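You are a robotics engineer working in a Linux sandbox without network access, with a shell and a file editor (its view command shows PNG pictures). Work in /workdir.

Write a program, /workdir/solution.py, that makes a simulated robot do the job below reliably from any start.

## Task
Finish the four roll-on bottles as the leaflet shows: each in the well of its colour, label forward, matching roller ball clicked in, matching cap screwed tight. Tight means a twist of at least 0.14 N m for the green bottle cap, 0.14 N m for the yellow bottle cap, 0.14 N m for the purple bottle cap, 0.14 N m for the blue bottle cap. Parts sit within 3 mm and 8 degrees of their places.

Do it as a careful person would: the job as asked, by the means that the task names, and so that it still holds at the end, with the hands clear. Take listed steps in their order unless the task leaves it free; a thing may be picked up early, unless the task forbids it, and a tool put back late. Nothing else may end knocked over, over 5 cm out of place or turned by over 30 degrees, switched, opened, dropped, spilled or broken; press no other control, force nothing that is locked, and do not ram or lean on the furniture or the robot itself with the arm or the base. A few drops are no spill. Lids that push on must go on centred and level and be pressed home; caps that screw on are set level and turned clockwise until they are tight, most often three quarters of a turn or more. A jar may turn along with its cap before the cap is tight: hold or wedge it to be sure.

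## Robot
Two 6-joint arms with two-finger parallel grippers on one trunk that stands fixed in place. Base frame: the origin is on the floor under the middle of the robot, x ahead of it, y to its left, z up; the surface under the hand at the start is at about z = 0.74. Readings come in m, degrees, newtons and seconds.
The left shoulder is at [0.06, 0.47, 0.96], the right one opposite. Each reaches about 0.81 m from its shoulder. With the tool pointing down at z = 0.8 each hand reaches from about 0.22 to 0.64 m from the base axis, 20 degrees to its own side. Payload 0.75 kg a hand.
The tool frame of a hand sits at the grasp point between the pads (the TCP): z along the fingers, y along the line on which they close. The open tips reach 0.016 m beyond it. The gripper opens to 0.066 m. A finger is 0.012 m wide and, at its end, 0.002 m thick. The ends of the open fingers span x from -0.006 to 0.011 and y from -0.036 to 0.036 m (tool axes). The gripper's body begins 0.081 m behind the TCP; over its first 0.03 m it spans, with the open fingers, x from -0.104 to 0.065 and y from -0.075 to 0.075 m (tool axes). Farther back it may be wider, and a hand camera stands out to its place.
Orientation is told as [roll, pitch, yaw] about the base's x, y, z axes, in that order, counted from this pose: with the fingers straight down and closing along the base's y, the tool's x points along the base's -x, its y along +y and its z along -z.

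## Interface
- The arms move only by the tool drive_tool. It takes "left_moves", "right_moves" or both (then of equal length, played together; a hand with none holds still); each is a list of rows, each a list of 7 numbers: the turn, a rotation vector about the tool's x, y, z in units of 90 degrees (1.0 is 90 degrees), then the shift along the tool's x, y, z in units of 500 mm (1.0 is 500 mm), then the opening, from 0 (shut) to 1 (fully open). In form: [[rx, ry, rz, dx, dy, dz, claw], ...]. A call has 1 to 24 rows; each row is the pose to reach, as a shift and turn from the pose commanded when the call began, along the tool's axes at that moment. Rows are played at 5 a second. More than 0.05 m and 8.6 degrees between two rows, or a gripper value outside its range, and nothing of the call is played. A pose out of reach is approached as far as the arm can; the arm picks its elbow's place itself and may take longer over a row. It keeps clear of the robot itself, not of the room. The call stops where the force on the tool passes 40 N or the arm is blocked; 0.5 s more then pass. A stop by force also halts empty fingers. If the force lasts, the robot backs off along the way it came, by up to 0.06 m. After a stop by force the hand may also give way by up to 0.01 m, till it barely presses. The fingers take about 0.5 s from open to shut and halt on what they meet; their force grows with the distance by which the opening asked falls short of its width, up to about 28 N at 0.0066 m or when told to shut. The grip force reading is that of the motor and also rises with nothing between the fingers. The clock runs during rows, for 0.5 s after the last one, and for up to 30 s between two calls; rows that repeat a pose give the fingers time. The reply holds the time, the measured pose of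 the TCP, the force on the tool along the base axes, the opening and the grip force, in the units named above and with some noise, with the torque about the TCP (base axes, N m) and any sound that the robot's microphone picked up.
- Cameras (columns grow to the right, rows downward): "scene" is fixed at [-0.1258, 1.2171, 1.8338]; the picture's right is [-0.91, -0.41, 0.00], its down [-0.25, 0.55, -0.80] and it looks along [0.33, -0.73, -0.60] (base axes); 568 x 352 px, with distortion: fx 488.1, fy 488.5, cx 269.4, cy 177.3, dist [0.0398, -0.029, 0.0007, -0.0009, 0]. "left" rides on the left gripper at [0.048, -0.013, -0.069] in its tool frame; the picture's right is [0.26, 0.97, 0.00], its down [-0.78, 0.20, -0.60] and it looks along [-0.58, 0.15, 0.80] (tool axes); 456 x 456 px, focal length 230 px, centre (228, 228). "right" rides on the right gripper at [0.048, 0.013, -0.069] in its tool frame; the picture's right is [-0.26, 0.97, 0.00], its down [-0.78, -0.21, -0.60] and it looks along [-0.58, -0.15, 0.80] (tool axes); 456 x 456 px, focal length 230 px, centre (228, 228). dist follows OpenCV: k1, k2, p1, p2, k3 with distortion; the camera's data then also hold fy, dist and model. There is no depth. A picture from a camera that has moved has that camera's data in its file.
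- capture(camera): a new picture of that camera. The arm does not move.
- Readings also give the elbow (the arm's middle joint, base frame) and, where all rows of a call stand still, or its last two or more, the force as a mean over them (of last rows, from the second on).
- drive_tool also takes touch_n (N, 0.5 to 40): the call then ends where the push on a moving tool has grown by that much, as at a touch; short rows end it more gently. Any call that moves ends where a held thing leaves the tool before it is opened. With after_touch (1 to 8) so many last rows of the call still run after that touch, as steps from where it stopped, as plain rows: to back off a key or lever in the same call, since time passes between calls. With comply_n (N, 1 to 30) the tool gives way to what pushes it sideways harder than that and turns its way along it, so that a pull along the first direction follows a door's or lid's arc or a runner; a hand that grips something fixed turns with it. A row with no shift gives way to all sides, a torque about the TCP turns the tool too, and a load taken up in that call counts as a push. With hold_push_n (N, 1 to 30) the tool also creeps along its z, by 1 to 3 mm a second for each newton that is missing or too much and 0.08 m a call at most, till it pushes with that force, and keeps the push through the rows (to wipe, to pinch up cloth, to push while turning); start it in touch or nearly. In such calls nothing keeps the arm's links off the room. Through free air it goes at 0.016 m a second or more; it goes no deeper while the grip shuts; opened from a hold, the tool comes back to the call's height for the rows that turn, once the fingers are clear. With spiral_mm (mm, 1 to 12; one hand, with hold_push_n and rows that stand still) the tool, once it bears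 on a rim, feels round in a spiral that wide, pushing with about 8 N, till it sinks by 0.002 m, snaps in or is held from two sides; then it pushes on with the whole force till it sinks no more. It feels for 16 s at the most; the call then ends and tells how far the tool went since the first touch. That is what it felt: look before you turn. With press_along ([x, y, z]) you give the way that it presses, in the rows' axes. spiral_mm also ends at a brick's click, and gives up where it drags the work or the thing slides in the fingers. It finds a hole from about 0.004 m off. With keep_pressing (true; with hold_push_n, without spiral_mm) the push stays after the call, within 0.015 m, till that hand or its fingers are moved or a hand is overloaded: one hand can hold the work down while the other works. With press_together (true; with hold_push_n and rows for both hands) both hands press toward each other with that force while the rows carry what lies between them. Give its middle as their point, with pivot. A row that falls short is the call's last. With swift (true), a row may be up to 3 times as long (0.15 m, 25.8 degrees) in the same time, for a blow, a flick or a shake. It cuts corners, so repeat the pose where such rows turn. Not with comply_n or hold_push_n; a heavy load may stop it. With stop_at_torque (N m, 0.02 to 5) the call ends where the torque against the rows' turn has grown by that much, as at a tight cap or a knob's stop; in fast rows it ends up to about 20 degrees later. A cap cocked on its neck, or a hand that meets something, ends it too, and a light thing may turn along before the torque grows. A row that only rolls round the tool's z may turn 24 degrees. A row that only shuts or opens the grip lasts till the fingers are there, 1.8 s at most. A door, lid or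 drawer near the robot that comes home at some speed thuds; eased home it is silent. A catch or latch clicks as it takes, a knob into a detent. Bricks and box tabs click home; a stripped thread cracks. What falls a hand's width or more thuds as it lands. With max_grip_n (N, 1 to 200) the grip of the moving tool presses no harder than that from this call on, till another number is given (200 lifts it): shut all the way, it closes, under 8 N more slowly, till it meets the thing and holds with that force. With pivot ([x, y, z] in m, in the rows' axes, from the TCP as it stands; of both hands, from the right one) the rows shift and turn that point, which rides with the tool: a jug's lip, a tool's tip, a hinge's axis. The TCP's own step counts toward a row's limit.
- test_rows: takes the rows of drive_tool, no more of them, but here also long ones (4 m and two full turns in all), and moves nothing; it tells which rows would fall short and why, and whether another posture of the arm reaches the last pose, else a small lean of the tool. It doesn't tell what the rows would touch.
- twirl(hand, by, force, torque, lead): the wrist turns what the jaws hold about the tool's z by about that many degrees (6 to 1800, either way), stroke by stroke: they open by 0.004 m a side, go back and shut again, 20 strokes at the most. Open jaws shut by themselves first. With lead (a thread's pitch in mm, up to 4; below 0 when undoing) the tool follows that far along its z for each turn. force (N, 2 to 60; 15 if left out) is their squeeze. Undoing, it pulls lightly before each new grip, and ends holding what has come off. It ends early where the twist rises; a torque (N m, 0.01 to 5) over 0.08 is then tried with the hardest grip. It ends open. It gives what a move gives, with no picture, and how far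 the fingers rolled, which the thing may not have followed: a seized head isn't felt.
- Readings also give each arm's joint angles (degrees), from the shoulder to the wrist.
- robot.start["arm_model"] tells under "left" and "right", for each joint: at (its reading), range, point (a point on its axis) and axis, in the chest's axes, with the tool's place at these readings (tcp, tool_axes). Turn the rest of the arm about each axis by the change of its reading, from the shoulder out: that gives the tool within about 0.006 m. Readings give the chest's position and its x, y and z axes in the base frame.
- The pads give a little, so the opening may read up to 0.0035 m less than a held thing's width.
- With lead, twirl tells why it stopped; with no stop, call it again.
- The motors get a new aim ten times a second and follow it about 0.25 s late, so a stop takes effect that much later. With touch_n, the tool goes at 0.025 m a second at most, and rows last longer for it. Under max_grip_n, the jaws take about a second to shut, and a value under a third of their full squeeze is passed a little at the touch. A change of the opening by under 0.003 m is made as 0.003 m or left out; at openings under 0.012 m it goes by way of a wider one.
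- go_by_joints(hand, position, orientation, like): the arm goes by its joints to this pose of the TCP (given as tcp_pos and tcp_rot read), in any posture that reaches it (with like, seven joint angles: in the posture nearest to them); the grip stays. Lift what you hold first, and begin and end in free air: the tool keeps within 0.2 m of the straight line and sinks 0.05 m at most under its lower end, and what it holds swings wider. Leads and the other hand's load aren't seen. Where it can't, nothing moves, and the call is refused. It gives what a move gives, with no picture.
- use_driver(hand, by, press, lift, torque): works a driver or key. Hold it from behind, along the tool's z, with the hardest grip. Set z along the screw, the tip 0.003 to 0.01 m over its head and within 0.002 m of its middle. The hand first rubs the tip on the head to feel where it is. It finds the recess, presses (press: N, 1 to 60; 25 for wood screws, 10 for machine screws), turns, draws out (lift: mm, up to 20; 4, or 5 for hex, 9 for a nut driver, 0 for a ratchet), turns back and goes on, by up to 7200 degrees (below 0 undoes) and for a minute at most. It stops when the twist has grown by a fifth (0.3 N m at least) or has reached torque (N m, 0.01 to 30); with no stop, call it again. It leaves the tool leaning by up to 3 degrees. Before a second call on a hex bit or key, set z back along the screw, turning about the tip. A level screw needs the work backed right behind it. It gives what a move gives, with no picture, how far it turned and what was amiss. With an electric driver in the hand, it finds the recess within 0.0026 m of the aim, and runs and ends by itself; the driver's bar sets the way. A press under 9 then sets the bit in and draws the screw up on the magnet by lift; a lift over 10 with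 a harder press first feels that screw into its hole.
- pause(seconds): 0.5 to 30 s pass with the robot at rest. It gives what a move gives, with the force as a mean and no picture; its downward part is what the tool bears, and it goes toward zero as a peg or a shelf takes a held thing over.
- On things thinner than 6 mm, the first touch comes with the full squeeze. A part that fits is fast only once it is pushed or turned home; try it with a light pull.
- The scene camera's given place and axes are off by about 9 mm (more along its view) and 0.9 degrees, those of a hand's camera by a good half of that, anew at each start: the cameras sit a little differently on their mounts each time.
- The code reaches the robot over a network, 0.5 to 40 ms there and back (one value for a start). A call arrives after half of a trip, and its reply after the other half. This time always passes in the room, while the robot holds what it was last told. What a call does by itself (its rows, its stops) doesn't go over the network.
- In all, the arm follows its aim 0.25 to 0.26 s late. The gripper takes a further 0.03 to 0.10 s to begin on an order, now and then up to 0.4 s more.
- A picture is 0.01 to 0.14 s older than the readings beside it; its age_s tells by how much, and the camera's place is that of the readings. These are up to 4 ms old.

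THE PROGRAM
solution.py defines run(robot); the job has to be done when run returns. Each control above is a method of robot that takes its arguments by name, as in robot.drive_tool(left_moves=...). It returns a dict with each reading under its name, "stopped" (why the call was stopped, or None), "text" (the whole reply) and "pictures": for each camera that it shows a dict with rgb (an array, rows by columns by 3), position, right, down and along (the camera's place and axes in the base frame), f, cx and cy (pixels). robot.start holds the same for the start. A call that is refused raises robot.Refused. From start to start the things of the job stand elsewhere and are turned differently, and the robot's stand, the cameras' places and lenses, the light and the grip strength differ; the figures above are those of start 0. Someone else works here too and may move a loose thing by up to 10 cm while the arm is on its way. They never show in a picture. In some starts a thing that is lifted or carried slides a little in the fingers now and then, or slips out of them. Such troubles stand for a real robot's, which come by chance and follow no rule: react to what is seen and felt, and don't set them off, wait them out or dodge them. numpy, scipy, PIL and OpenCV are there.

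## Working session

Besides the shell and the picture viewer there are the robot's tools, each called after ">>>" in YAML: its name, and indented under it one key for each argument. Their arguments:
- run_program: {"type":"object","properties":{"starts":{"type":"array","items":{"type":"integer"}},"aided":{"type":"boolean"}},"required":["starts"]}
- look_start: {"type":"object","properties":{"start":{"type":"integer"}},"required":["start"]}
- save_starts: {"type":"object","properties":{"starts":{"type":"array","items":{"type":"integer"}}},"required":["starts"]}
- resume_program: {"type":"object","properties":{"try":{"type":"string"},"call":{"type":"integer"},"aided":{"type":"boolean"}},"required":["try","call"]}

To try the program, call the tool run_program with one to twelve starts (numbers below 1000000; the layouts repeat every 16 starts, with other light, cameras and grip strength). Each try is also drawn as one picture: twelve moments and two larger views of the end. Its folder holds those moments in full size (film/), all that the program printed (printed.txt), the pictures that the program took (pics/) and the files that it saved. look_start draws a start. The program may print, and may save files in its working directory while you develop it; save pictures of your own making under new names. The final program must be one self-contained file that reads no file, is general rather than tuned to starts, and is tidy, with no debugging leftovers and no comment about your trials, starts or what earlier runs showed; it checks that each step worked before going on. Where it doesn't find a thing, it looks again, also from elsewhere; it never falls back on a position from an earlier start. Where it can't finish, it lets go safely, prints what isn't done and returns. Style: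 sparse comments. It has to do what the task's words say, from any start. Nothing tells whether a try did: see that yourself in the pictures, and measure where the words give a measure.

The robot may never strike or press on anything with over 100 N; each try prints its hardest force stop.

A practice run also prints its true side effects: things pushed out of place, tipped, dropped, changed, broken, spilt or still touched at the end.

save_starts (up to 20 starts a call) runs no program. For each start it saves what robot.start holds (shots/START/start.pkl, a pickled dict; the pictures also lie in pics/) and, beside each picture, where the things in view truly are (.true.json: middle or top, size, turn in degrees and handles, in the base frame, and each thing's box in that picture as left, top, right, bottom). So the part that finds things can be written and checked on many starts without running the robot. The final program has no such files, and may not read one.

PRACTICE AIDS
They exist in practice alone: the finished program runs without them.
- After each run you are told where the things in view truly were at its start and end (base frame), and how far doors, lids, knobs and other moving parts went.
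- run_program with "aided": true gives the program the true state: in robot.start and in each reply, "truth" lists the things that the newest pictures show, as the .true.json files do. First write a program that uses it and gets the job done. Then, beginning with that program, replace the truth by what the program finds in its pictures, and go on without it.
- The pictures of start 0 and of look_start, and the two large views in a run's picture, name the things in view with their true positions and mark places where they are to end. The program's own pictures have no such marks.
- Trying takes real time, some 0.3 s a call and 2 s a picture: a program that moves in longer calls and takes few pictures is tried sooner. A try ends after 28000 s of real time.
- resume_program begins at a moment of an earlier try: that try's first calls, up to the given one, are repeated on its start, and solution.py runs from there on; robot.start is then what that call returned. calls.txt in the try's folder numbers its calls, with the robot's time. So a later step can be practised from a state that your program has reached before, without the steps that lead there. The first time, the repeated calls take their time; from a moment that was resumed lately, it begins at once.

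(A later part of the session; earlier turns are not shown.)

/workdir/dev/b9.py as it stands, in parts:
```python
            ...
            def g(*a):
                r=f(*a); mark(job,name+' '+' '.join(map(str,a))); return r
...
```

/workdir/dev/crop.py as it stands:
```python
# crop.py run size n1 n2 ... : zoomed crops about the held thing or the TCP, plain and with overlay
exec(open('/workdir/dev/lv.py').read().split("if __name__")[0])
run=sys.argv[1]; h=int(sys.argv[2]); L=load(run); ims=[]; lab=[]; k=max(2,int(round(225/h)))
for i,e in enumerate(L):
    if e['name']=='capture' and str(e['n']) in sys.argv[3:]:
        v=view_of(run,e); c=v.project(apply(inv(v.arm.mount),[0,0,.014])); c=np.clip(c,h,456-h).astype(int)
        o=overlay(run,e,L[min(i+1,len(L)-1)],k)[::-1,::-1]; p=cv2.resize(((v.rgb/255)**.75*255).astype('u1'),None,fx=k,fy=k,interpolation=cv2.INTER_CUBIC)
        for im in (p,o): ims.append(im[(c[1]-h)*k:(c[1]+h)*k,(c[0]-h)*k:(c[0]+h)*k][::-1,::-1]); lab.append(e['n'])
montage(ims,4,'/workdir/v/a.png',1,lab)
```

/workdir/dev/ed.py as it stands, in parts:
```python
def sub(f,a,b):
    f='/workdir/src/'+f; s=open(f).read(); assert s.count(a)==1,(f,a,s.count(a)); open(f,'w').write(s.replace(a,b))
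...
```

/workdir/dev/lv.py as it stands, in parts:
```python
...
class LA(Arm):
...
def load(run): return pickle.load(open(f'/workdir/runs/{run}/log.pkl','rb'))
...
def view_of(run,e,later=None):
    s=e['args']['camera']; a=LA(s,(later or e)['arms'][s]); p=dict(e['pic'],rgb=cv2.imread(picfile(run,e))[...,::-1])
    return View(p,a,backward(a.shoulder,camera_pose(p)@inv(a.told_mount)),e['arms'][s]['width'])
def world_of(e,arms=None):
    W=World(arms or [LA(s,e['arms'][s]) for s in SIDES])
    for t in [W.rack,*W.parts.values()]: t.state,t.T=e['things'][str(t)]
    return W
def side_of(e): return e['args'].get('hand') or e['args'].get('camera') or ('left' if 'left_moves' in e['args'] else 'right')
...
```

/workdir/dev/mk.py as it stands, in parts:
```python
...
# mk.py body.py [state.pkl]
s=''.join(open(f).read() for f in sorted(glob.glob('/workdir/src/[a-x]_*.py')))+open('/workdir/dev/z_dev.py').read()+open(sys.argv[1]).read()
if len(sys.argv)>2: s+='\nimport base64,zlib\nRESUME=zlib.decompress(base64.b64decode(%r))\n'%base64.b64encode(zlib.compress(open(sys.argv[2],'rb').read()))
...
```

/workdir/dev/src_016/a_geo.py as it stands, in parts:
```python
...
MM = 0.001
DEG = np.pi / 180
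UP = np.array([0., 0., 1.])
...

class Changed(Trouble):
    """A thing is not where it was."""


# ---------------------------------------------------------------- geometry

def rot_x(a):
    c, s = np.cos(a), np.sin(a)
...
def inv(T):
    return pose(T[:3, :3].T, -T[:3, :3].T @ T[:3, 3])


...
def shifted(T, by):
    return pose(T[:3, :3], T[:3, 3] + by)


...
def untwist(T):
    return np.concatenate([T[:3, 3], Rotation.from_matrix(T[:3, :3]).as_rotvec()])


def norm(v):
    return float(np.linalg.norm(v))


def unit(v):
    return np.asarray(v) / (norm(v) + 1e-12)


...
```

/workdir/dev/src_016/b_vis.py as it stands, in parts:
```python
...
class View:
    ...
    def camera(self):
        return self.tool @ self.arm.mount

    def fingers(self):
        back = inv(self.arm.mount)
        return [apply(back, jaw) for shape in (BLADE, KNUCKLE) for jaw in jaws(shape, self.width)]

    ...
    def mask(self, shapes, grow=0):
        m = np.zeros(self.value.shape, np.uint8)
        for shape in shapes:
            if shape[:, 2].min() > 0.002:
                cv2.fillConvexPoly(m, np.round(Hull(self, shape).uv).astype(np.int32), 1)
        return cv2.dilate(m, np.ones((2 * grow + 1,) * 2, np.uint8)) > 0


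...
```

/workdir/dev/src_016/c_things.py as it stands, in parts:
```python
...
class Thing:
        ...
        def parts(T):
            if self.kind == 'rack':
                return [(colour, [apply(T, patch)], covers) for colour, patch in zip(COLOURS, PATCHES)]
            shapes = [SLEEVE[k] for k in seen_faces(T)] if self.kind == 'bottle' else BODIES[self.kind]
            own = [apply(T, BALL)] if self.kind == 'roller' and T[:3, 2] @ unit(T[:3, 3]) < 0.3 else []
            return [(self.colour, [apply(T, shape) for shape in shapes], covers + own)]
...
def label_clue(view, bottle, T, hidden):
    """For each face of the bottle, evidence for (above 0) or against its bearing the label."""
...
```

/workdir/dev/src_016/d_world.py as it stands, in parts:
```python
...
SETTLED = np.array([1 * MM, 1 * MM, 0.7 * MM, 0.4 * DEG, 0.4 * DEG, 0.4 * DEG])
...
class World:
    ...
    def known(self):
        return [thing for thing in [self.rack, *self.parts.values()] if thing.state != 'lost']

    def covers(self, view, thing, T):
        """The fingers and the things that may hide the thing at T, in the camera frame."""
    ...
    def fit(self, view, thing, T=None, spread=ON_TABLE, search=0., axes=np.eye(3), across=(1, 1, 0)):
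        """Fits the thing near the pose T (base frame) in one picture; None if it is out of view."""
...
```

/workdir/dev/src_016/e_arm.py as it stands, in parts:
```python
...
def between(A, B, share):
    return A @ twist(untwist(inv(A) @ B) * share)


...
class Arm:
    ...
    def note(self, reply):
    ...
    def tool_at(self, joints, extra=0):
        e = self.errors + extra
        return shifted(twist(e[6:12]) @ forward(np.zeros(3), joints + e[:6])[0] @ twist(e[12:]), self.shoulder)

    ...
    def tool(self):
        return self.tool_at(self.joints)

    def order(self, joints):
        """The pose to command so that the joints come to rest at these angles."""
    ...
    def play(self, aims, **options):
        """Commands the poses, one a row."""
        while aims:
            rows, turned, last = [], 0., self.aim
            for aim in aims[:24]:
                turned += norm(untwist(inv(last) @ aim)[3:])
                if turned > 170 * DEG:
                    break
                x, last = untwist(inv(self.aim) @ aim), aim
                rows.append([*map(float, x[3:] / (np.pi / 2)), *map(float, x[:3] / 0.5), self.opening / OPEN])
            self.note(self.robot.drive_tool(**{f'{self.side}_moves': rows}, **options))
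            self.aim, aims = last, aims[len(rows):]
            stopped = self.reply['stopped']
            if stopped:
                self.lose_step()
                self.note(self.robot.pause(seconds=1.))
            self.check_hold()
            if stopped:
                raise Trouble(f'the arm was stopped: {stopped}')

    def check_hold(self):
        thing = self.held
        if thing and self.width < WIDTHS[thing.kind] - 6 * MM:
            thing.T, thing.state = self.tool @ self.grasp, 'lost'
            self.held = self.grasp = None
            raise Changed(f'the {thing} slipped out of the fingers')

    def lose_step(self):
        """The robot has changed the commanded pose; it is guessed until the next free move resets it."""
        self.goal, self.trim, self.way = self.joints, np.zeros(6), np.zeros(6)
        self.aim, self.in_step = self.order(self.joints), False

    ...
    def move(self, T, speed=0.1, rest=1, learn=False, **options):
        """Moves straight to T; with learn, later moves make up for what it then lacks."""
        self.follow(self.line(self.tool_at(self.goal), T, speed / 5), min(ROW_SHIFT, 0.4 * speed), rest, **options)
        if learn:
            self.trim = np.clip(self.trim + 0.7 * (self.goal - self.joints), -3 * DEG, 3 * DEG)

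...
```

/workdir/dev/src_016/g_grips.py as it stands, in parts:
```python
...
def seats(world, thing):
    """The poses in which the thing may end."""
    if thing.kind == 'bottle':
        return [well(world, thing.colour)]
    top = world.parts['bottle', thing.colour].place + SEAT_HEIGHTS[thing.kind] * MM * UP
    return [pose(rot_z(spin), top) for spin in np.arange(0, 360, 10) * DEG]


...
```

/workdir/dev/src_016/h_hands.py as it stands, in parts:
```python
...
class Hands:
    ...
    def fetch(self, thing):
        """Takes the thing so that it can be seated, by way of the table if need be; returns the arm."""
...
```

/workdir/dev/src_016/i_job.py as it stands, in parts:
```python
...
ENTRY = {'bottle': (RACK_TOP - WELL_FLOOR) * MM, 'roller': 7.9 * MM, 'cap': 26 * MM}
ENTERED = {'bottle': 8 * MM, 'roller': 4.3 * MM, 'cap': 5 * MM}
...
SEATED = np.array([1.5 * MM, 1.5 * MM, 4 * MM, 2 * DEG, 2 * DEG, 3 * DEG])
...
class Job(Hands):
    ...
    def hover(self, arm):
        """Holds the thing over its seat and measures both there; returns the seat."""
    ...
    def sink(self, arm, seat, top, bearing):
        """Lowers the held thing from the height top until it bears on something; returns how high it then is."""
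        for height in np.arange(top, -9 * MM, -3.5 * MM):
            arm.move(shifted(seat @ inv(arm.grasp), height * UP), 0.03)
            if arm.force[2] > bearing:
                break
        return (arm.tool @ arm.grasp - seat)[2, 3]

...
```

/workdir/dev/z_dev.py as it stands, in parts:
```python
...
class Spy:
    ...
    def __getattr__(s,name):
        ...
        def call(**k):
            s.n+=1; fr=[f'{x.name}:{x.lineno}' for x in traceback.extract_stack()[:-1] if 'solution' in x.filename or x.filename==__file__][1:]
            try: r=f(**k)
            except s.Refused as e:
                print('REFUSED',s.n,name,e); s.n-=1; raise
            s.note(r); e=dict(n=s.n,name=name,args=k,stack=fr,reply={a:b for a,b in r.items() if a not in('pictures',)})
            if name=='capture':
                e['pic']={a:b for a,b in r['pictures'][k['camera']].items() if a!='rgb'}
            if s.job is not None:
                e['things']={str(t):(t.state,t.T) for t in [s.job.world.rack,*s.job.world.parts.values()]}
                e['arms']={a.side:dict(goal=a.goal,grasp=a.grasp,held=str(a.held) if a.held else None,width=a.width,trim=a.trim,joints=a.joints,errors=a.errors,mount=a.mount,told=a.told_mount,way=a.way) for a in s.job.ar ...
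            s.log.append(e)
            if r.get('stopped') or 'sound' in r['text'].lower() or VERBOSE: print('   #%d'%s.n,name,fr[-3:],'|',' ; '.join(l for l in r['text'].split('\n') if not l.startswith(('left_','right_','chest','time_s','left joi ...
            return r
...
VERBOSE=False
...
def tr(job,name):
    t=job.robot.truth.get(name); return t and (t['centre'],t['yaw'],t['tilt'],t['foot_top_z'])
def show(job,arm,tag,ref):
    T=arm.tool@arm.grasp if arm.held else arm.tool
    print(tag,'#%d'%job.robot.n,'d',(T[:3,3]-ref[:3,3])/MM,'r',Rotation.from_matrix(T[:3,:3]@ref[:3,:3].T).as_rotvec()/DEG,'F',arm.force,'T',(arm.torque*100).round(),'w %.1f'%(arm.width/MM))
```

```bash
cd /workdir; cat > /tmp/e.py <<'E'
exec(open('/workdir/dev/ed.py').read())
sub('a_geo.py','''class Changed(Trouble):
    """A thing is not where it was."""
''','''class Changed(Trouble):
    """A thing is not where it was."""


class Stopped(Trouble):
    """The robot ended a move early."""
''')
between('e_arm.py',"            stopped = self.reply['stopped']","    def check_hold",'''            stopped, short = self.reply['stopped'], 'out of reach' in self.reply['text']
            if stopped or short or 'spiral_mm' in options:
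                self.lose_step()
            if stopped:
                self.note(self.robot.pause(seconds=1.))
            self.check_hold()
            if stopped or short and aims:
                raise Stopped(stopped or 'out of reach')

''')
E
python3 /tmp/e.py
python3 - <<'E'
s=open('/workdir/dev/z_dev.py').read()
s=s.replace("""            if r.get('stopped') or 'sound' in r['text'].lower() or VERBOSE: print(""","""            if r.get('stopped') and 'torque' not in r['stopped']: print('[#%d %s]'%(s.n,r['stopped'][8:70]),end=' ')
            if VERBOSE: print(""")
open('/workdir/dev/z_dev.py','w').write(s)
E
cat > dev/b10.py <<'E'
def body(job):
    global VERBOSE
    W=job.world; thing=W.parts['bottle','green']
    arm=job.fetch(thing); entry,entered=ENTRY['bottle'],ENTERED['bottle']
    for k,n in enumerate([(0,0),(3,0),(-3,0),(0,3),(0,-3),(2.5,2.5),(-2.5,-2.5),(0,0)]):
        seat0=job.hover(arm); seat=shifted(seat0,np.array([*n,0])*MM)
        arm.move(shifted(seat@inv(arm.grasp),(entry+12*MM)*UP),.04,learn=True)
        above=job.sink(arm,seat,entry+2*MM,4.5); show(job,arm,'sunk %s'%(n,),seat0)
        if above>entered:
            down=[float(x) for x in arm.aim[:3,:3].T@-UP]; t=arm.reply['time_s']
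            try: arm.play([arm.aim]*10,hold_push_n=8,spiral_mm=5,press_along=down)
            except Stopped as e: print('STOP',e)
            print('  ',arm.reply['text'].split('\n')[-1][-70:],'dt %.0f'%(arm.reply['time_s']-t)); show(job,arm,'   spiral',seat0); print('   ',tr(job,'green roll-on bottle'),tr(job,'bottle rack')[:2])
        arm.move(arm.tool); 
        arm.move(shifted(arm.tool,(entry+.015-(arm.tool@arm.grasp-seat)[2,3])*UP),.05)
E
python3 dev/mk.py dev/b10.py runs/016_start33/state_58.pkl
```

```text
(no output)
```

>>> resume_program:
  try: "016_start33"
  call: 58
  aided: true

```text
start 33: the program ran to its end; ended at 234 s after 103 calls; force stops 0; side effects: ro bottle0 is still touched; picture: runs/017_start33/film.png
truly, at the start (base frame, m): bottle rack middle [0.455, -0.058, 0.756], turned -90.0 degrees; green roll-on bottle middle [0.34, -0.043, 0.777], turned -12.0 degrees; yellow roll-on bottle middle [0.675, 0.22, 0.777], turned -41.0 degrees; purple roll-on bottle middle [0.439, 0.229, 0.777], turned 44.0 degrees; blue roll-on bottle middle [0.333, 0.198, 0.777], turned 49.0 degrees; green roller ball insert middle [0.394, 0.175, 0.748], turned 129.0 degrees; green bottle cap middle [0.352, -0.246, 0.752], turned -87.0 degrees; yellow roller ball insert middle [0.545, 0.189, 0.749], turned -134.0 degrees; yellow bottle cap middle [0.545, -0.249, 0.752], turned -145.0 degrees; purple roller ball insert middle [0.457, -0.228, 0.749], turned 107.0 degrees; purple bottle cap middle [0.298, -0.302, 0.752], turned 123.0 degrees; blue roller ball insert middle [0.529, 0.103, 0.748], turned 83.0 degrees; blue bottle cap middle [0.316, 0.04, 0.752], turned 19.0 degrees; brass collar middle [0.435, -0.385, 0.747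], turned -90.0 degrees; warmer chimney middle [0.34, -0.42, 0.767], turned -90.0 degrees; melting cup middle [0.54, -0.415, 0.762], turned -90.0 degrees
truly, at the end (base frame, m): bottle rack middle [0.455, -0.058, 0.756], turned -89.0 degrees; green roll-on bottle middle [0.461, 0.023, 0.821], turned -90.0 degrees; yellow roll-on bottle middle [0.675, 0.22, 0.777], turned -41.0 degrees; purple roll-on bottle middle [0.439, 0.229, 0.777], turned 44.0 degrees; blue roll-on bottle middle [0.333, 0.198, 0.777], turned 49.0 degrees; green roller ball insert middle [0.394, 0.175, 0.748], turned 129.0 degrees; green bottle cap middle [0.352, -0.246, 0.752], turned -87.0 degrees; yellow bottle cap middle [0.545, -0.249, 0.752], turned -145.0 degrees; purple roller ball insert middle [0.457, -0.228, 0.749], turned 107.0 degrees; purple bottle cap middle [0.298, -0.302, 0.752], turned 123.0 degrees; blue bottle cap middle [0.316, 0.04, 0.752], turned 19.0 degrees; roller holder middle [0.575, -0.04, 0.746], turned -90.0 degrees; warmer chimney middle [0.34, -0.42, 0.767], turned -90.0 degrees; tea light middle [0.33, -0.51, 0.748], turned -90.0 degrees; roll-on leaflet middle [0.739, -0.107, 0.873], turned -89.0 degrees; brass collar middle [0.435, -0.385, 0.747], turned -90.0 degrees
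 -89.0)
sunk (3, 0) #84 d [ 2.3 -0.9 23. ] r [-0.1 -0.   0. ] F [-4.2  3.3  6.3] T [22. 15. -4.] w 29.2
[#85 in row 10 (left hand): it sank and bears again, or is held fro] STOP stopped in row 10 (left hand): it sank and bears again, or is held from two sides; the commanded pose is now the measured one
   chest axes: [[1.0, 0.0, 0.0001], [0.0, 1.0, 0.0], [-0.0001, 0.0, 1.0]] dt 9
   spiral #86 d [0.5 0.4 2.9] r [-1.1 -0.2  0.2] F [-0.2  0.4  1.5] T [ 1. -4.  7.] w 29.2
    ([0.461, 0.023, 0.788], -90.0, 2, [0.75, 0.825]) ([0.455, -0.058, 0.756], -90.0)
sunk (-3, 0) #100 d [-0.7  1.1  3.1] r [ 0.1 -0.2  0. ] F [-2.2  2.5  4.8] T [13. -1. -3.] w 29.2
sunk (0, 3) #113 d [-0.3  1.7  2.6] r [-0.1 -0.2 -0.2] F [-6.6  5.5  6.5] T [ 6. -2.  1.] w 29.2
sunk (0, -3) #121 d [ 1.7 -0.7 22.2] r [-0.2 -0.1  0.2] F [ 1.4  0.4 13.1] T [32.  6. -4.] w 29.2
[#122 in row 10 (left hand): it sank and bears again, or is held fro] STOP stopped in row 10 (left hand): it sank and bears again, or is held from two sides; the commanded pose is now the measured one
   chest axes: [[1.0, 0.0, 0.0001], [0.0, 1.0, 0.0], [-0.0001, 0.0, 1.0]] dt 7
   spiral #123 d [0.2 0.6 2.9] r [-1.   0.2  0.1] F [-0.5 -0.1  1.6] T [ 2. -2.  2.] w 29.2
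    ([0.461, 0.023, 0.788], -90.0, 2, [0.75, 0.826]) ([0.455, -0.058, 0.756], -90.0)
sunk (2.5, 2.5) #133 d [ 1.9 -0.5 21.9] r [-0.5 -0.3  0.1] F [ 0.8  0.5 12.8] T [22. 12. -4.] w 29.2
[#134 in row 10 (left hand): it sank and bears again, or is held fro] STOP stopped in row 10 (left hand): it sank and bears again, or is held from two sides; the commanded pose is now the measured one
   chest axes: [[1.0, 0.0, 0.0], [0.0, 1.0, 0.0], [0.0, 0.0, 1.0]] dt 7
   spiral #135 d [0.3 0.5 2.9] r [-1.7 -0.3  0. ] F [ 0.2 -0.5  1.7] T [3. 0. 2.] w 29.2
    ([0.461, 0.024, 0.788], -90.0, 2, [0.75, 0.825]) ([0.455, -0.058, 0.756], -89.0)
sunk (-2.5, -2.5) #143 d [-2.4 -2.9 24.7] r [-0.1  0.   0.1] F [-3.1  4.   7.5] T [22. 14. -2.] w 29.2
[#144 in row 10 (left hand): it sank and bears again, or is held fro] STOP stopped in row 10 (left hand): it sank and bears again, or is held from two sides; the commanded pose is now the measured one
   chest axes: [[1.0, 0.0, 0.0], [0.0, 1.0, 0.0], [0.0, 0.0, 1.0]] dt 8
   spiral #145 d [-0.2  1.1  2.7] r [-0.1 -1.   0.3] F [0.6 0.1 1.9] T [ 5.  3. -2.] w 29.2
    ([0.46, 0.023, 0.788], -89.0, 3, [0.75, 0.825]) ([0.455, -0.058, 0.756], -89.0)
sunk (0, 0) #159 d [0.3 1.1 3.2] r [0.  0.1 0.1] F [-9.3  9.8  4.9] T [ 4. -5. 12.] w 29.2
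```

```bash
cd /workdir; cat > dev/t39.py <<'E'
# line_up errors by step; first sink error
exec(open('/workdir/dev/lv.py').read().split("if __name__")[0])
np.set_printoptions(precision=1,suppress=True,linewidth=200)
for run in sys.argv[1:]:
    L=load(run); out=''; last=''
    for e in L:
        st=[x.split(':')[0] for x in e['stack']]; s=side_of(e); d=e['arms'][s]
        if e['name']!='drive_tool' or not d['held']: continue
        f=[x for x in st if x not in('move','follow','play','call')][-1]
        A=LA(s,d); A.note(e['reply']); x=((A.tool-A.tool_at(A.goal))@d['grasp'])[:3,3]/MM
        if f=='line_up':
            if last!='line_up': out+=' '+d['held'].split()[1][0].upper()
            out+='%d'%min(9,round(norm(x[:2])*2))
        if f=='sink' and last=='line_up': out+='>%d'%min(9,round(norm(x[:2])*2))
        if f in('wiggle','seek'): out+='w'
        last=f
    print(run[-2:],out)
E
python3 dev/t39.py $(cd runs; ls -d 016*)
```

```text
32  B4232312>2 B53341>5 B4433333>4 B771>2w B8712245>3 R422331>1 R1125322>1 R211>2 R3122323>1 C0111>3 C1231>1 C431>1 C123521>1
33  B4113123>2w B6425556>4w B4684228>7w B2142334>6w B3351241>4 B2323483>1 R3223234>0 R310>1 R130>1 C42130>3 C3224511>1 C1333312>3
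34  B4211>1 B8224223>4w B3444433>3w B4151>1w R131>0 R4162211>1 R311>1 R441>1 C6224332>1 C6423211>3 C521>1 C7421>2
35  B110>1 B3332421>0 B3473543>3w B32241>1 R3331333>2 R431211>2 R441>2 R3312412>1 C332231>2 C9969932>5 C2221>2
36  B211>1 B2234325>2w B1123422>2 B22211>1w B73111>2w B3330>2w B810>1 R220>1 R34111>1 R311>0 R111>2 C11321>2 C321>3 C32331>3 C420>1
37  B134220>3w B2334447>2 B1123342>3 B02430>2 B544541>3w B231>2w R510>4 R2324342>1 R331>2 R1121>0 C5633312>3 C2342431>2 C630>3 C33321>1
38  B4122284>4w B5442362>5 B4343113>1 B1135232>1 B610>4w R0131332>1 R311>1 R3221321>2 R22311>1 C411>3 C223320>2 C3111234>1 C4132213>2
39  B2242122>2 B531>2w B20421>1 B4011>2 R410>2 R6522223>3w R2412332>5w R421>2 R1022231>3 R4331>1 C22241>2w C2211>1 C21331>1 C231>2
```

```bash
cd /workdir; cat > dev/t40.py <<'E'
# inspections: fit values
exec(open('/workdir/dev/lv.py').read().split("if __name__")[0])
np.set_printoptions(precision=1,suppress=True,linewidth=200)
for run in sys.argv[1:]:
    L=load(run); order=[]; print(run)
    for i,e in enumerate(L):
        for k,(state,T) in e['things'].items():
            if state=='fitted' and k not in order: order.append(k)
        st=[x.split(':')[0] for x in e['stack']]
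        if e['name']!='capture' or 'inspect' not in st or 'measure_rack' in st: continue
        W=world_of(e); c,k=order[-1].split(); t=W.parts[k,c]; v=view_of(run,e); f=W.fit(v,t,spread=SEATED)
        eye=unit(v.camera[:3,3]-t.middle); x=untwist(inv(t.T)@f.pose) if f else np.zeros(6)
        b=W.parts['bottle',c]; fb=W.fit(v,b,spread=SEATED); xb=untwist(inv(b.T)@fb.pose) if fb else np.zeros(6)
        print(' ',e['n'],order[-1],'elev %.0f d %.0f'%(np.degrees(np.arcsin(eye[2])),norm(v.camera[:3,3]-t.middle)/MM),f and 'good %.2f seen %.0f/%.0f'%(f.good,f.seen,f.shown),x[:3]/MM,x[3:]/DEG,'| bottle',fb and '%.2f %.0f'%(fb.good,fb.seen),xb[:3]/MM)
E
python3 dev/t40.py 016_start32 016_start34
```

```text
016_start32
  80 green bottle elev 36 d 130 good 0.95 seen 142/150 [-0.  -0.9  0.9] [ 0.9 -0.   0. ] | bottle 0.95 142 [-0.  -0.9  0.9]
  128 yellow bottle elev 38 d 131 good 0.92 seen 166/180 [ 1.  -0.5  0.4] [-0.3  0.1  0.2] | bottle 0.92 166 [ 1.  -0.5  0.4]
  161 purple bottle elev 38 d 132 good 0.93 seen 166/178 [1.  0.2 0.5] [ 0.1 -0.   0.1] | bottle 0.93 166 [1.  0.2 0.5]
  220 blue bottle elev 36 d 181 good 0.97 seen 82/84 [ 0.  -0.6  1.4] [0.7 0.  0.3] | bottle 0.97 82 [ 0.  -0.6  1.4]
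  266 green roller elev 34 d 124 good 0.61 seen 66/108 [-0.2 -0.2  0.2] [ 0.9 -0.1 -0.2] | bottle 0.94 58 [ 0.3 -0.5  1.5]
  314 yellow roller elev 33 d 125 good 0.56 seen 60/106 [-0.3 -0.5  0.3] [ 0.8  0.1 -0.2] | bottle 0.95 61 [ 0.6 -0.7  1.9]
  316 yellow roller elev 48 d 124 good 0.79 seen 61/78 [-0.6 -0.3  0.9] [-0.1  0.2  0.1] | bottle 1.00 32 [ 0.3 -0.4  2.1]
  355 purple roller elev 33 d 125 good 0.59 seen 62/106 [-1.  -0.1  0.6] [ 0.3 -0.1 -0. ] | bottle 0.97 60 [ 0.2 -0.6  1.9]
  357 purple roller elev 48 d 124 good 0.79 seen 58/74 [-0.9 -0.1  1. ] [0.4 0.3 0.2] | bottle 1.00 32 [ 0.2 -0.3  1.8]
  386 blue roller elev 34 d 126 good 0.52 seen 54/104 [-0.4 -0.4  0.1] [ 0.9 -0.  -0.1] | bottle 0.97 56 [ 0.6 -0.7  2.1]
  388 blue roller elev 34 d 126 good 0.53 seen 57/106 [-0.8 -0.4  0.4] [ 0.4 -0.1 -0.1] | bottle 0.97 56 [ 0.6 -0.8  2.2]
  423 green cap elev 34 d 127 good 0.90 seen 198/220 [ 0.7 -0.1  0.9] [-0.1  0.6  0.6] | bottle 0.95 55 [-0.  -0.5  1.7]
  551 yellow cap elev 34 d 126 good 0.99 seen 224/226 [1.3 1.5 1.4] [-0.2  0.3  0.8] | bottle 0.96 52 [-1.1 -0.3  1.7]
  555 yellow cap elev 65 d 124 good 1.00 seen 96/96 [ 0.4 -0.4  1.7] [-0.2 -0.2 -0.3] | bottle 0.00 0 [ 0. -0.  0.]
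  598 yellow cap elev 33 d 126 good 0.99 seen 178/180 [0.2 0.  0.4] [-0.3  0.1 -0.2] | bottle 0.85 106 [ 0.3 -0.5  1.2]
  632 purple cap elev 34 d 126 good 0.98 seen 214/218 [ 0.2 -0.   1.3] [0.  0.4 0.7] | bottle 0.96 54 [ 0.3 -0.5  2.1]
  679 purple cap elev 32 d 124 good 0.97 seen 179/184 [0.  0.1 0.1] [-0.   0.3  0.2] | bottle 0.95 114 [-0.3 -0.3 -0.4]
  732 blue cap elev 34 d 125 good 0.96 seen 206/214 [0.1 0.7 1.6] [-0.2  0.2 -0.3] | bottle 0.96 50 [-0.5 -0.5  1.5]
  795 blue cap elev 34 d 125 good 0.98 seen 180/184 [-0.3  0.1  0.5] [-0.1 -0.   0.6] | bottle 0.95 55 [-0.5 -0.6  1.5]
016_start34
  78 green bottle elev 37 d 130 good 0.90 seen 162/180 [-0.1 -0.2  0.4] [ 0.1 -0.   0.1] | bottle 0.90 162 [-0.1 -0.2  0.4]
  114 yellow bottle elev 37 d 132 good 0.92 seen 165/178 [ 0.8 -0.6  0.7] [0.  0.2 0.2] | bottle 0.92 165 [ 0.8 -0.6  0.7]
  150 purple bottle elev 36 d 133 good 0.92 seen 161/176 [ 0.7 -0.8  0.8] [ 0.2  0.1 -0.2] | bottle 0.92 161 [ 0.7 -0.8  0.8]
  181 blue bottle elev 36 d 131 good 0.87 seen 156/180 [ 0.4 -0.3  0.8] [-0.   0.1  0.1] | bottle 0.87 156 [ 0.4 -0.3  0.8]
  208 green roller elev 33 d 125 good 0.56 seen 60/106 [-0.3  0.3  0.1] [ 0.5  0.1 -0.2] | bottle 0.97 58 [-0.2 -0.5  1.5]
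  210 green roller elev 48 d 126 good 0.75 seen 57/76 [-0.2  0.4  0.4] [ 0.3  0.1 -0. ] | bottle 1.00 30 [-0.1 -0.1  1.4]
  241 yellow roller elev 33 d 126 good 0.58 seen 60/104 [-0.4 -0.3  1.2] [-0.3 -0.1 -0. ] | bottle 0.94 56 [ 0.2 -0.3  2. ]
  243 yellow roller elev 48 d 125 good 0.73 seen 55/76 [-0.5 -0.3  1.2] [ 0.   0.2 -0.2] | bottle 0.93 26 [ 0.2 -0.3  1.3]
  269 purple roller elev 33 d 125 good 0.59 seen 64/108 [-0.9  0.2  0.1] [ 0.1 -0.1 -0. ] | bottle 0.99 55 [-0.1 -0.8  1.4]
  271 purple roller elev 33 d 124 good 0.58 seen 61/106 [-0.7  0.3  0. ] [ 0.4 -0.  -0. ] | bottle 0.98 59 [-0.2 -0.7  1.3]
  297 blue roller elev 34 d 127 good 0.61 seen 65/106 [ 0.  -0.3  0.6] [ 0.4  0.1 -0.1] | bottle 0.93 54 [ 0.4 -0.3  1.9]
  350 green cap elev 33 d 127 good 0.93 seen 208/224 [ 0.5 -0.1  1.6] [-0.   0.   0.8] | bottle 0.93 54 [ 0.2 -0.4  2.2]
  438 green cap elev 34 d 126 good 0.92 seen 169/184 [0.1 1.2 0.4] [0.1 0.5 0.1] | bottle 0.97 64 [-1.2 -0.6  2. ]
  476 yellow cap elev 34 d 124 good 0.93 seen 212/228 [0.7 1.9 1.4] [-0.  -0.   0.6] | bottle 0.94 52 [-1.1 -0.4  1.6]
  480 yellow cap elev 49 d 124 good 0.97 seen 145/150 [0.5 0.4 1.3] [-0.1  0.2  0.3] | bottle 1.00 32 [-0.1 -0.2  2.7]
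  558 yellow cap elev 34 d 126 good 0.95 seen 171/180 [-0.4  0.6  0.7] [-0.2  0.   0.1] | bottle 0.80 99 [-0.4 -0.9  1.2]
  590 purple cap elev 33 d 126 good 0.94 seen 207/220 [-0.2  0.8  1.1] [0. 0. 0.] | bottle 1.00 56 [-0.9 -0.7  1.6]
  728 blue cap elev 32 d 127 good 0.92 seen 206/224 [-0.4  0.6  1. ] [0.  0.4 0.5] | bottle 1.00 52 [-0.7 -0.8  1.4]
  775 blue cap elev 32 d 128 good 0.94 seen 171/182 [-0.5 -0.1 -0.1] [0.1 0.3 0.1] | bottle 0.95 53 [-0.1 -0.8  1.3]
```

```bash
cd /workdir; cat > /tmp/t.py <<'E'
exec(open('/workdir/dev/lv.py').read().split("if __name__")[0])
np.set_printoptions(precision=1,suppress=True,linewidth=200)
run='016_start35'; L=load(run)
for i,e in enumerate(L):
    if e['name']=='capture' and 220<=e['n']<=232:
        W=world_of(e); v=view_of(run,e); f=W.fit(v,W.rack,spread=SETTLED)
        print(e['n'],f and (f.good,f.shown,untwist(inv(W.rack.T)@f.pose)[:3]/MM),[(t.colour,)+((round(g.good,2),g.shown) if g else ()) for t in W.known() if t.kind=='bottle' for g in [W.fit(v,t,spread=SETTLED)]])
E
python3 /tmp/t.py; python3 dev/lv.py 016_start35 220 229 p
```

```text
222 (np.float64(0.0), 96, array([-0.,  0.,  0.])) [('green',), ('yellow', 0.0, 0.0), ('purple', 0.0, 0.0), ('blue', 0.0, 0.0)]
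225 (np.float64(0.9937253792813114), 386, array([0.5, 0.1, 0.1])) [('green', np.float64(0.91), 40), ('yellow', np.float64(0.15), 22), ('purple', np.float64(0.75), 36), ('blue', np.float64(0.82), 104)]
228 (np.float64(0.0), 98, array([-0., -0.,  0.])) [('green',), ('yellow', 0.0, 0.0), ('purple', 0.0, 0.0), ('blue', 0.0, 0.0)]
231 (np.float64(0.9967377910889766), 388, array([-0.6,  0. ,  0.1])) [('green', np.float64(0.93), 42), ('yellow', np.float64(0.0), 20), ('purple', np.float64(0.77), 34), ('blue', np.float64(0.84), 96)]
```

View /workdir/v/a.png

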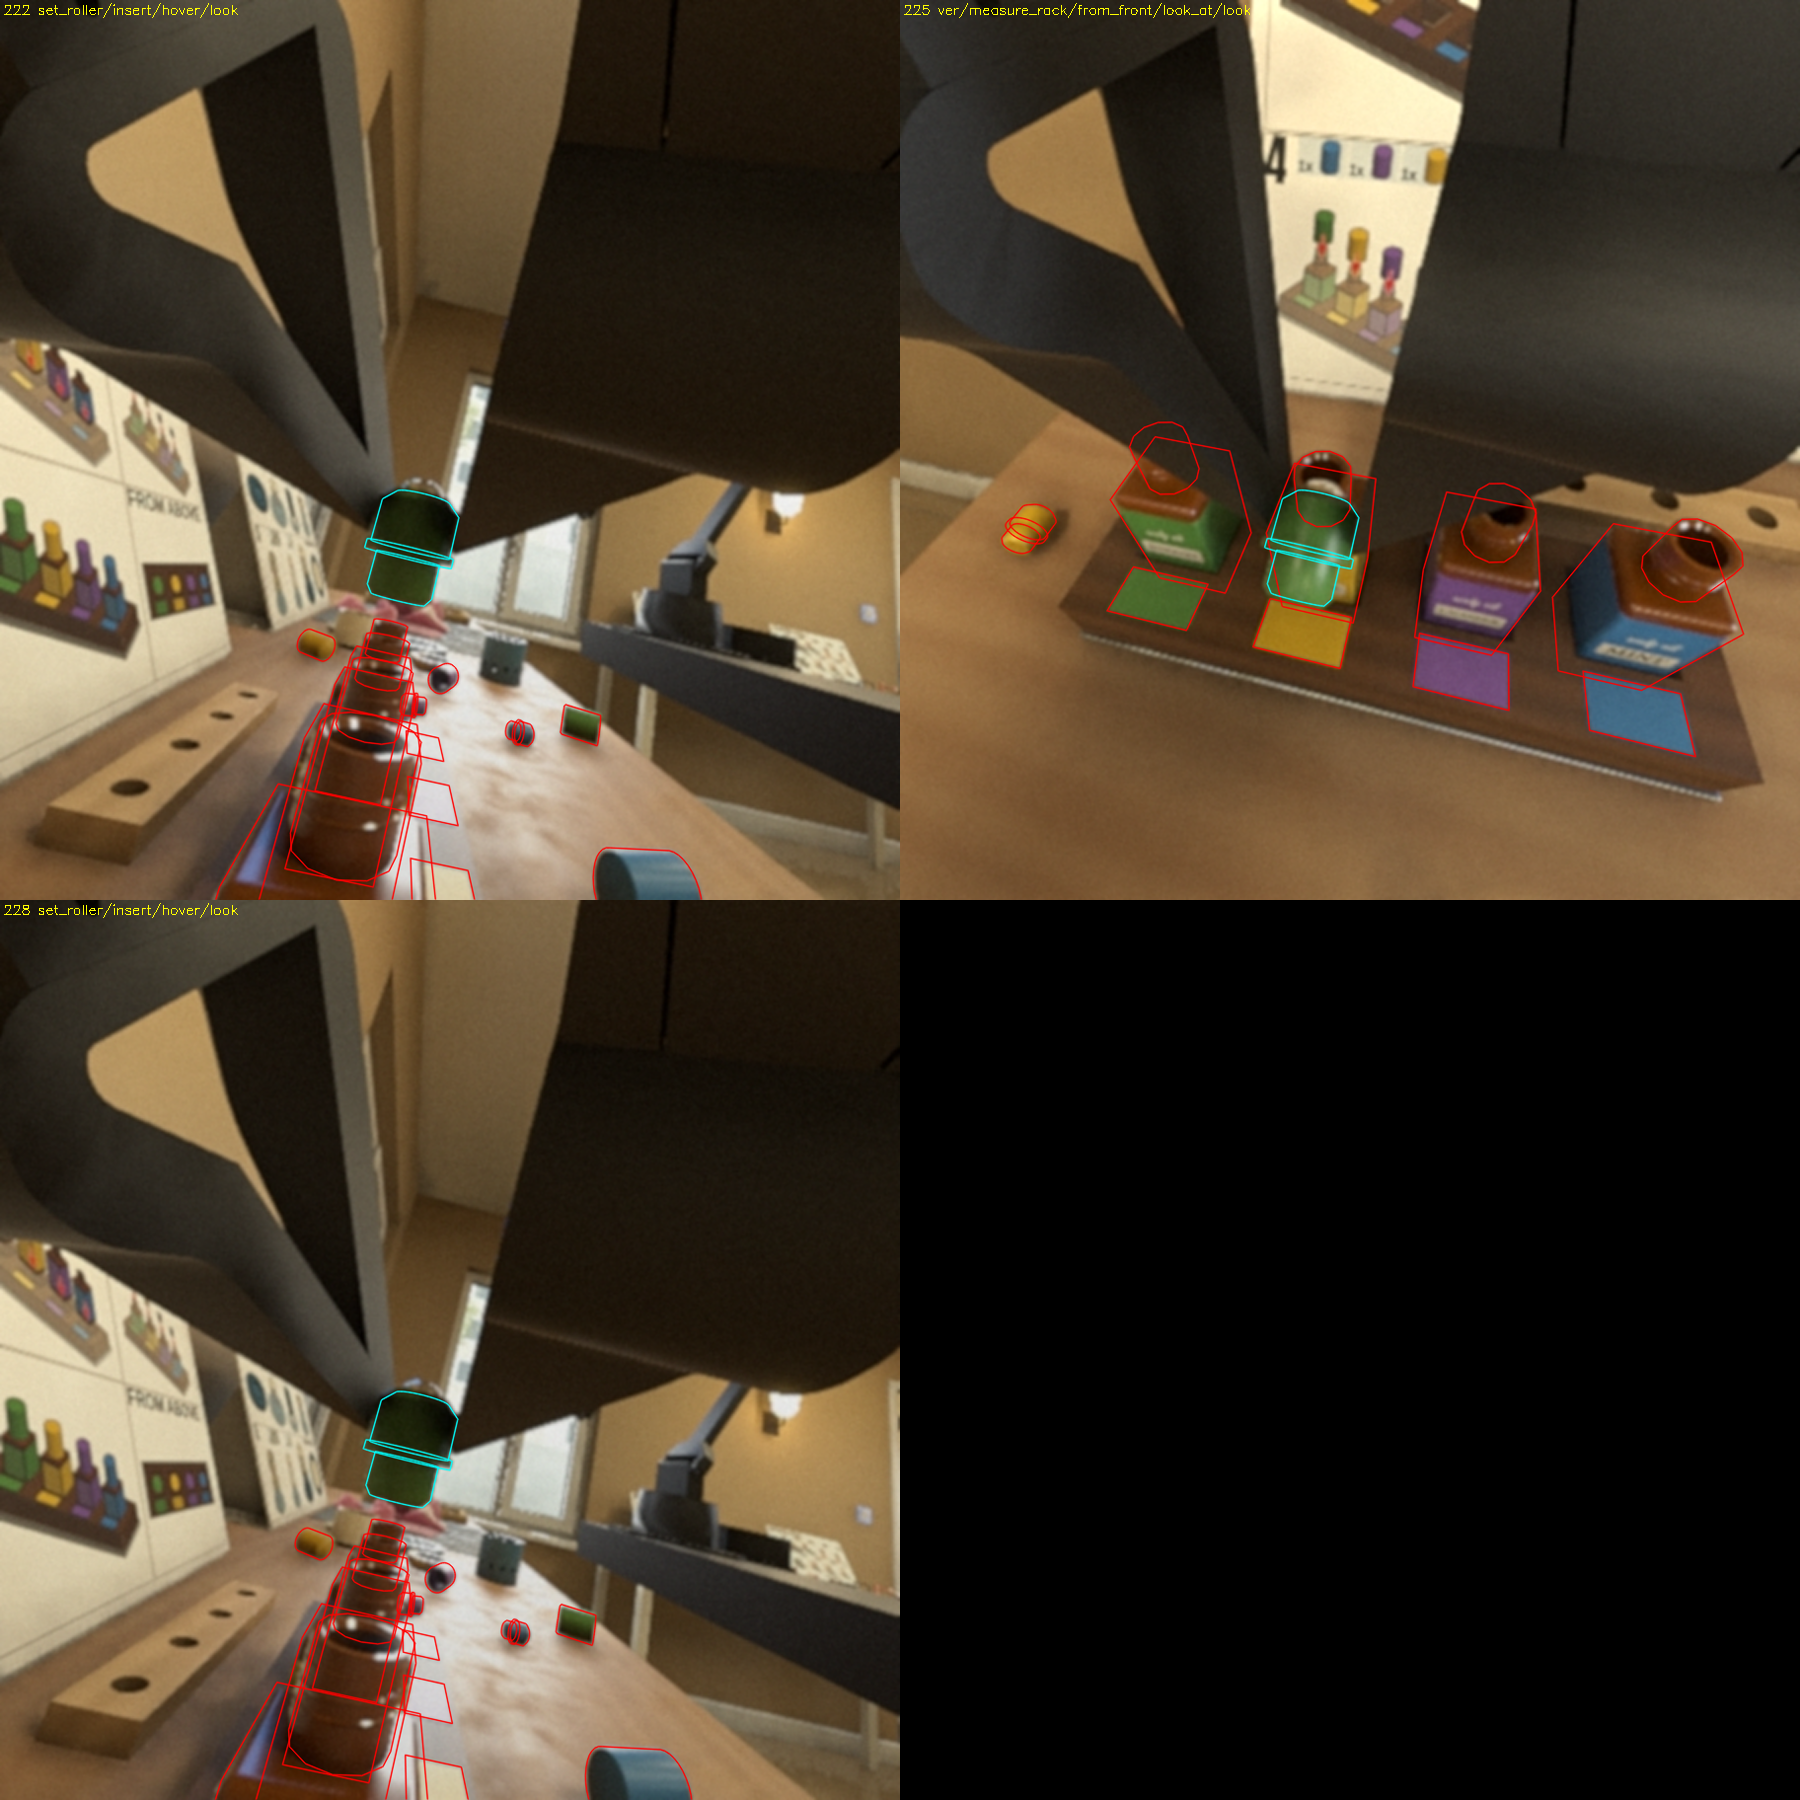

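```bash
cd /workdir; cat > /tmp/t.py <<'E'
exec(open('/workdir/dev/lv.py').read().split("if __name__")[0])
np.set_printoptions(precision=2,suppress=True,linewidth=200)
R={'bottle':[],'roller':[],'cap':[]}
for run in sorted(glob.glob('/workdir/runs/016*')):
    run=run.split('/')[-1]; L=load(run); first=None; fin=None
    for e in L:
        st=[x.split(':')[0] for x in e['stack']]; s=side_of(e); d=e['arms'][s]
        if e['name']!='drive_tool' or not d['held'] or not ('line_up' in st or 'sink' in st or 'leave' in st or 'click_in' in st): continue
        c,k=d['held'].split(); W=world_of(e); seat=seats(W,W.parts[k,c])[0]; A=LA(s,d); A.note(e['reply']); T=A.tool@d['grasp']; G=A.tool_at(A.goal)@d['grasp']
        if 'line_up' in st and (first is None or first[0]!=d['held']): first=(d['held'],(G-seat)[:2,3]/MM)
        if 'sink' in st: fin=(T-seat)[:3,3]/MM
        if 'leave' in st and first: R[k].append([*first[1],*fin]); first=None
for k,v in R.items():
    v=np.array(v); print(k,len(v),'shift rms',np.sqrt((v[:,:2]**2).mean(0)),'final mean',v[:,2:].mean(0),'rms',np.sqrt((v[:,2:4]**2).mean(0)),'final-shift rms',np.sqrt(((v[:,2:4]-v[:,:2])**2).mean(0)),'half',np.sqrt(((v[:,2:4]-v[:,:2]/2)**2).mean(0)),'z range',v[:,4].min(),v[:,4].max())
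E
python3 /tmp/t.py
```

```text
bottle 31 shift rms [0.2  0.34] final mean [ 0.39 -0.25  0.33] rms [0.82 0.72] final-shift rms [0.85 0.76] half [0.83 0.72] z range -1.6558382127257465 3.9469024679914533
roller 31 shift rms [0.34 0.28] final mean [1.06 0.07 1.47] rms [1.26 1.19] final-shift rms [1.35 1.12] half [1.29 1.15] z range -0.2920962273282868 3.584071797977262
cap 30 shift rms [0.62 0.38] final mean [0.92 0.25 1.37] rms [1.24 0.93] final-shift rms [1.22 0.95] half [1.19 0.92] z range -0.189575797002961 3.172410129078762
```

```bash
cd /workdir; cat > /tmp/t.py <<'E'
exec(open('/workdir/dev/lv.py').read().split("if __name__")[0])
np.set_printoptions(precision=1,suppress=True,linewidth=200)
for run in sorted(glob.glob('/workdir/runs/016*')):
    run=run.split('/')[-1]; L=load(run); order=[]; out=''
    for i,e in enumerate(L):
        for k,(state,T) in e['things'].items():
            if state=='fitted' and k not in order: order.append(k)
        st=[x.split(':')[0] for x in e['stack']]
        if e['name']!='capture' or 'inspect' not in st or 'measure_rack' in st or 'set_bottle' not in st: continue
        W=world_of(e); c,k=order[-1].split(); t=W.parts[k,c]; v=view_of(run,e); f=W.fit(v,t,spread=SEATED)
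        hidden=v.mask(W.covers(v,t,t.T),2).astype(np.float32); h2=v.mask(v.fingers(),2).astype(np.float32)
        out+=' %s %.2f %s %s'%(c[0],f.good,label_clue(v,t,f.T,hidden)[3].round(1),label_clue(v,t,f.T,h2))
    print(out)
E
python3 /tmp/t.py; python3 dev/crop.py 016_start34 110 78 114 150 181
```

```text
 g 0.95 0.0 [0. 0. 0. 2.] y 0.92 0.0 [0. 0. 0. 2.] p 0.93 0.0 [0. 0. 0. 2.] b 0.97 0.0 [0. 0. 0. 2.]
 g 0.87 0.0 [0. 0. 0. 2.] p 0.96 0.0 [0. 0. 0. 2.] b 0.97 0.0 [0. 0. 0. 2.]
 g 0.90 0.0 [0. 0. 0. 2.] y 0.92 0.0 [0. 0. 0. 2.] p 0.92 0.0 [0. 0. 0. 2.] b 0.87 0.0 [0. 0. 0. 2.]
 g 0.84 0.0 [0. 0. 0. 2.] g 0.99 0.0 [0. 0. 0. 2.] y 0.89 0.0 [0. 0. 0. 2.] p 0.93 0.0 [0. 0. 0. 2.] b 0.98 0.0 [0. 0. 0. 2.]
 g 0.94 0.0 [0. 0. 0. 2.] y 0.91 0.0 [0. 0. 0. 2.] p 0.96 0.0 [0. 0. 0. 2.] b 0.96 0.0 [0. 0. 0. 2.]
 g 0.96 0.0 [0. 0. 0. 2.] y 0.95 0.0 [0. 0. 0. 2.] p 0.97 0.0 [0. 0. 0. 2.] b 0.97 0.0 [0. 0. 0. 2.]
 g 0.93 0.0 [0. 0. 0. 2.] y 0.90 0.0 [0. 0. 0. 2.] p 0.84 0.0 [0. 0. 0. 2.] b 0.65 0.0 [0. 0. 0. 2.]
 g 0.97 0.0 [0. 0. 0. 2.] y 0.96 0.0 [0. 0. 0. 2.] p 0.97 0.0 [0. 0. 0. 2.] b 0.96 0.0 [0. 0. 0. 2.]
```

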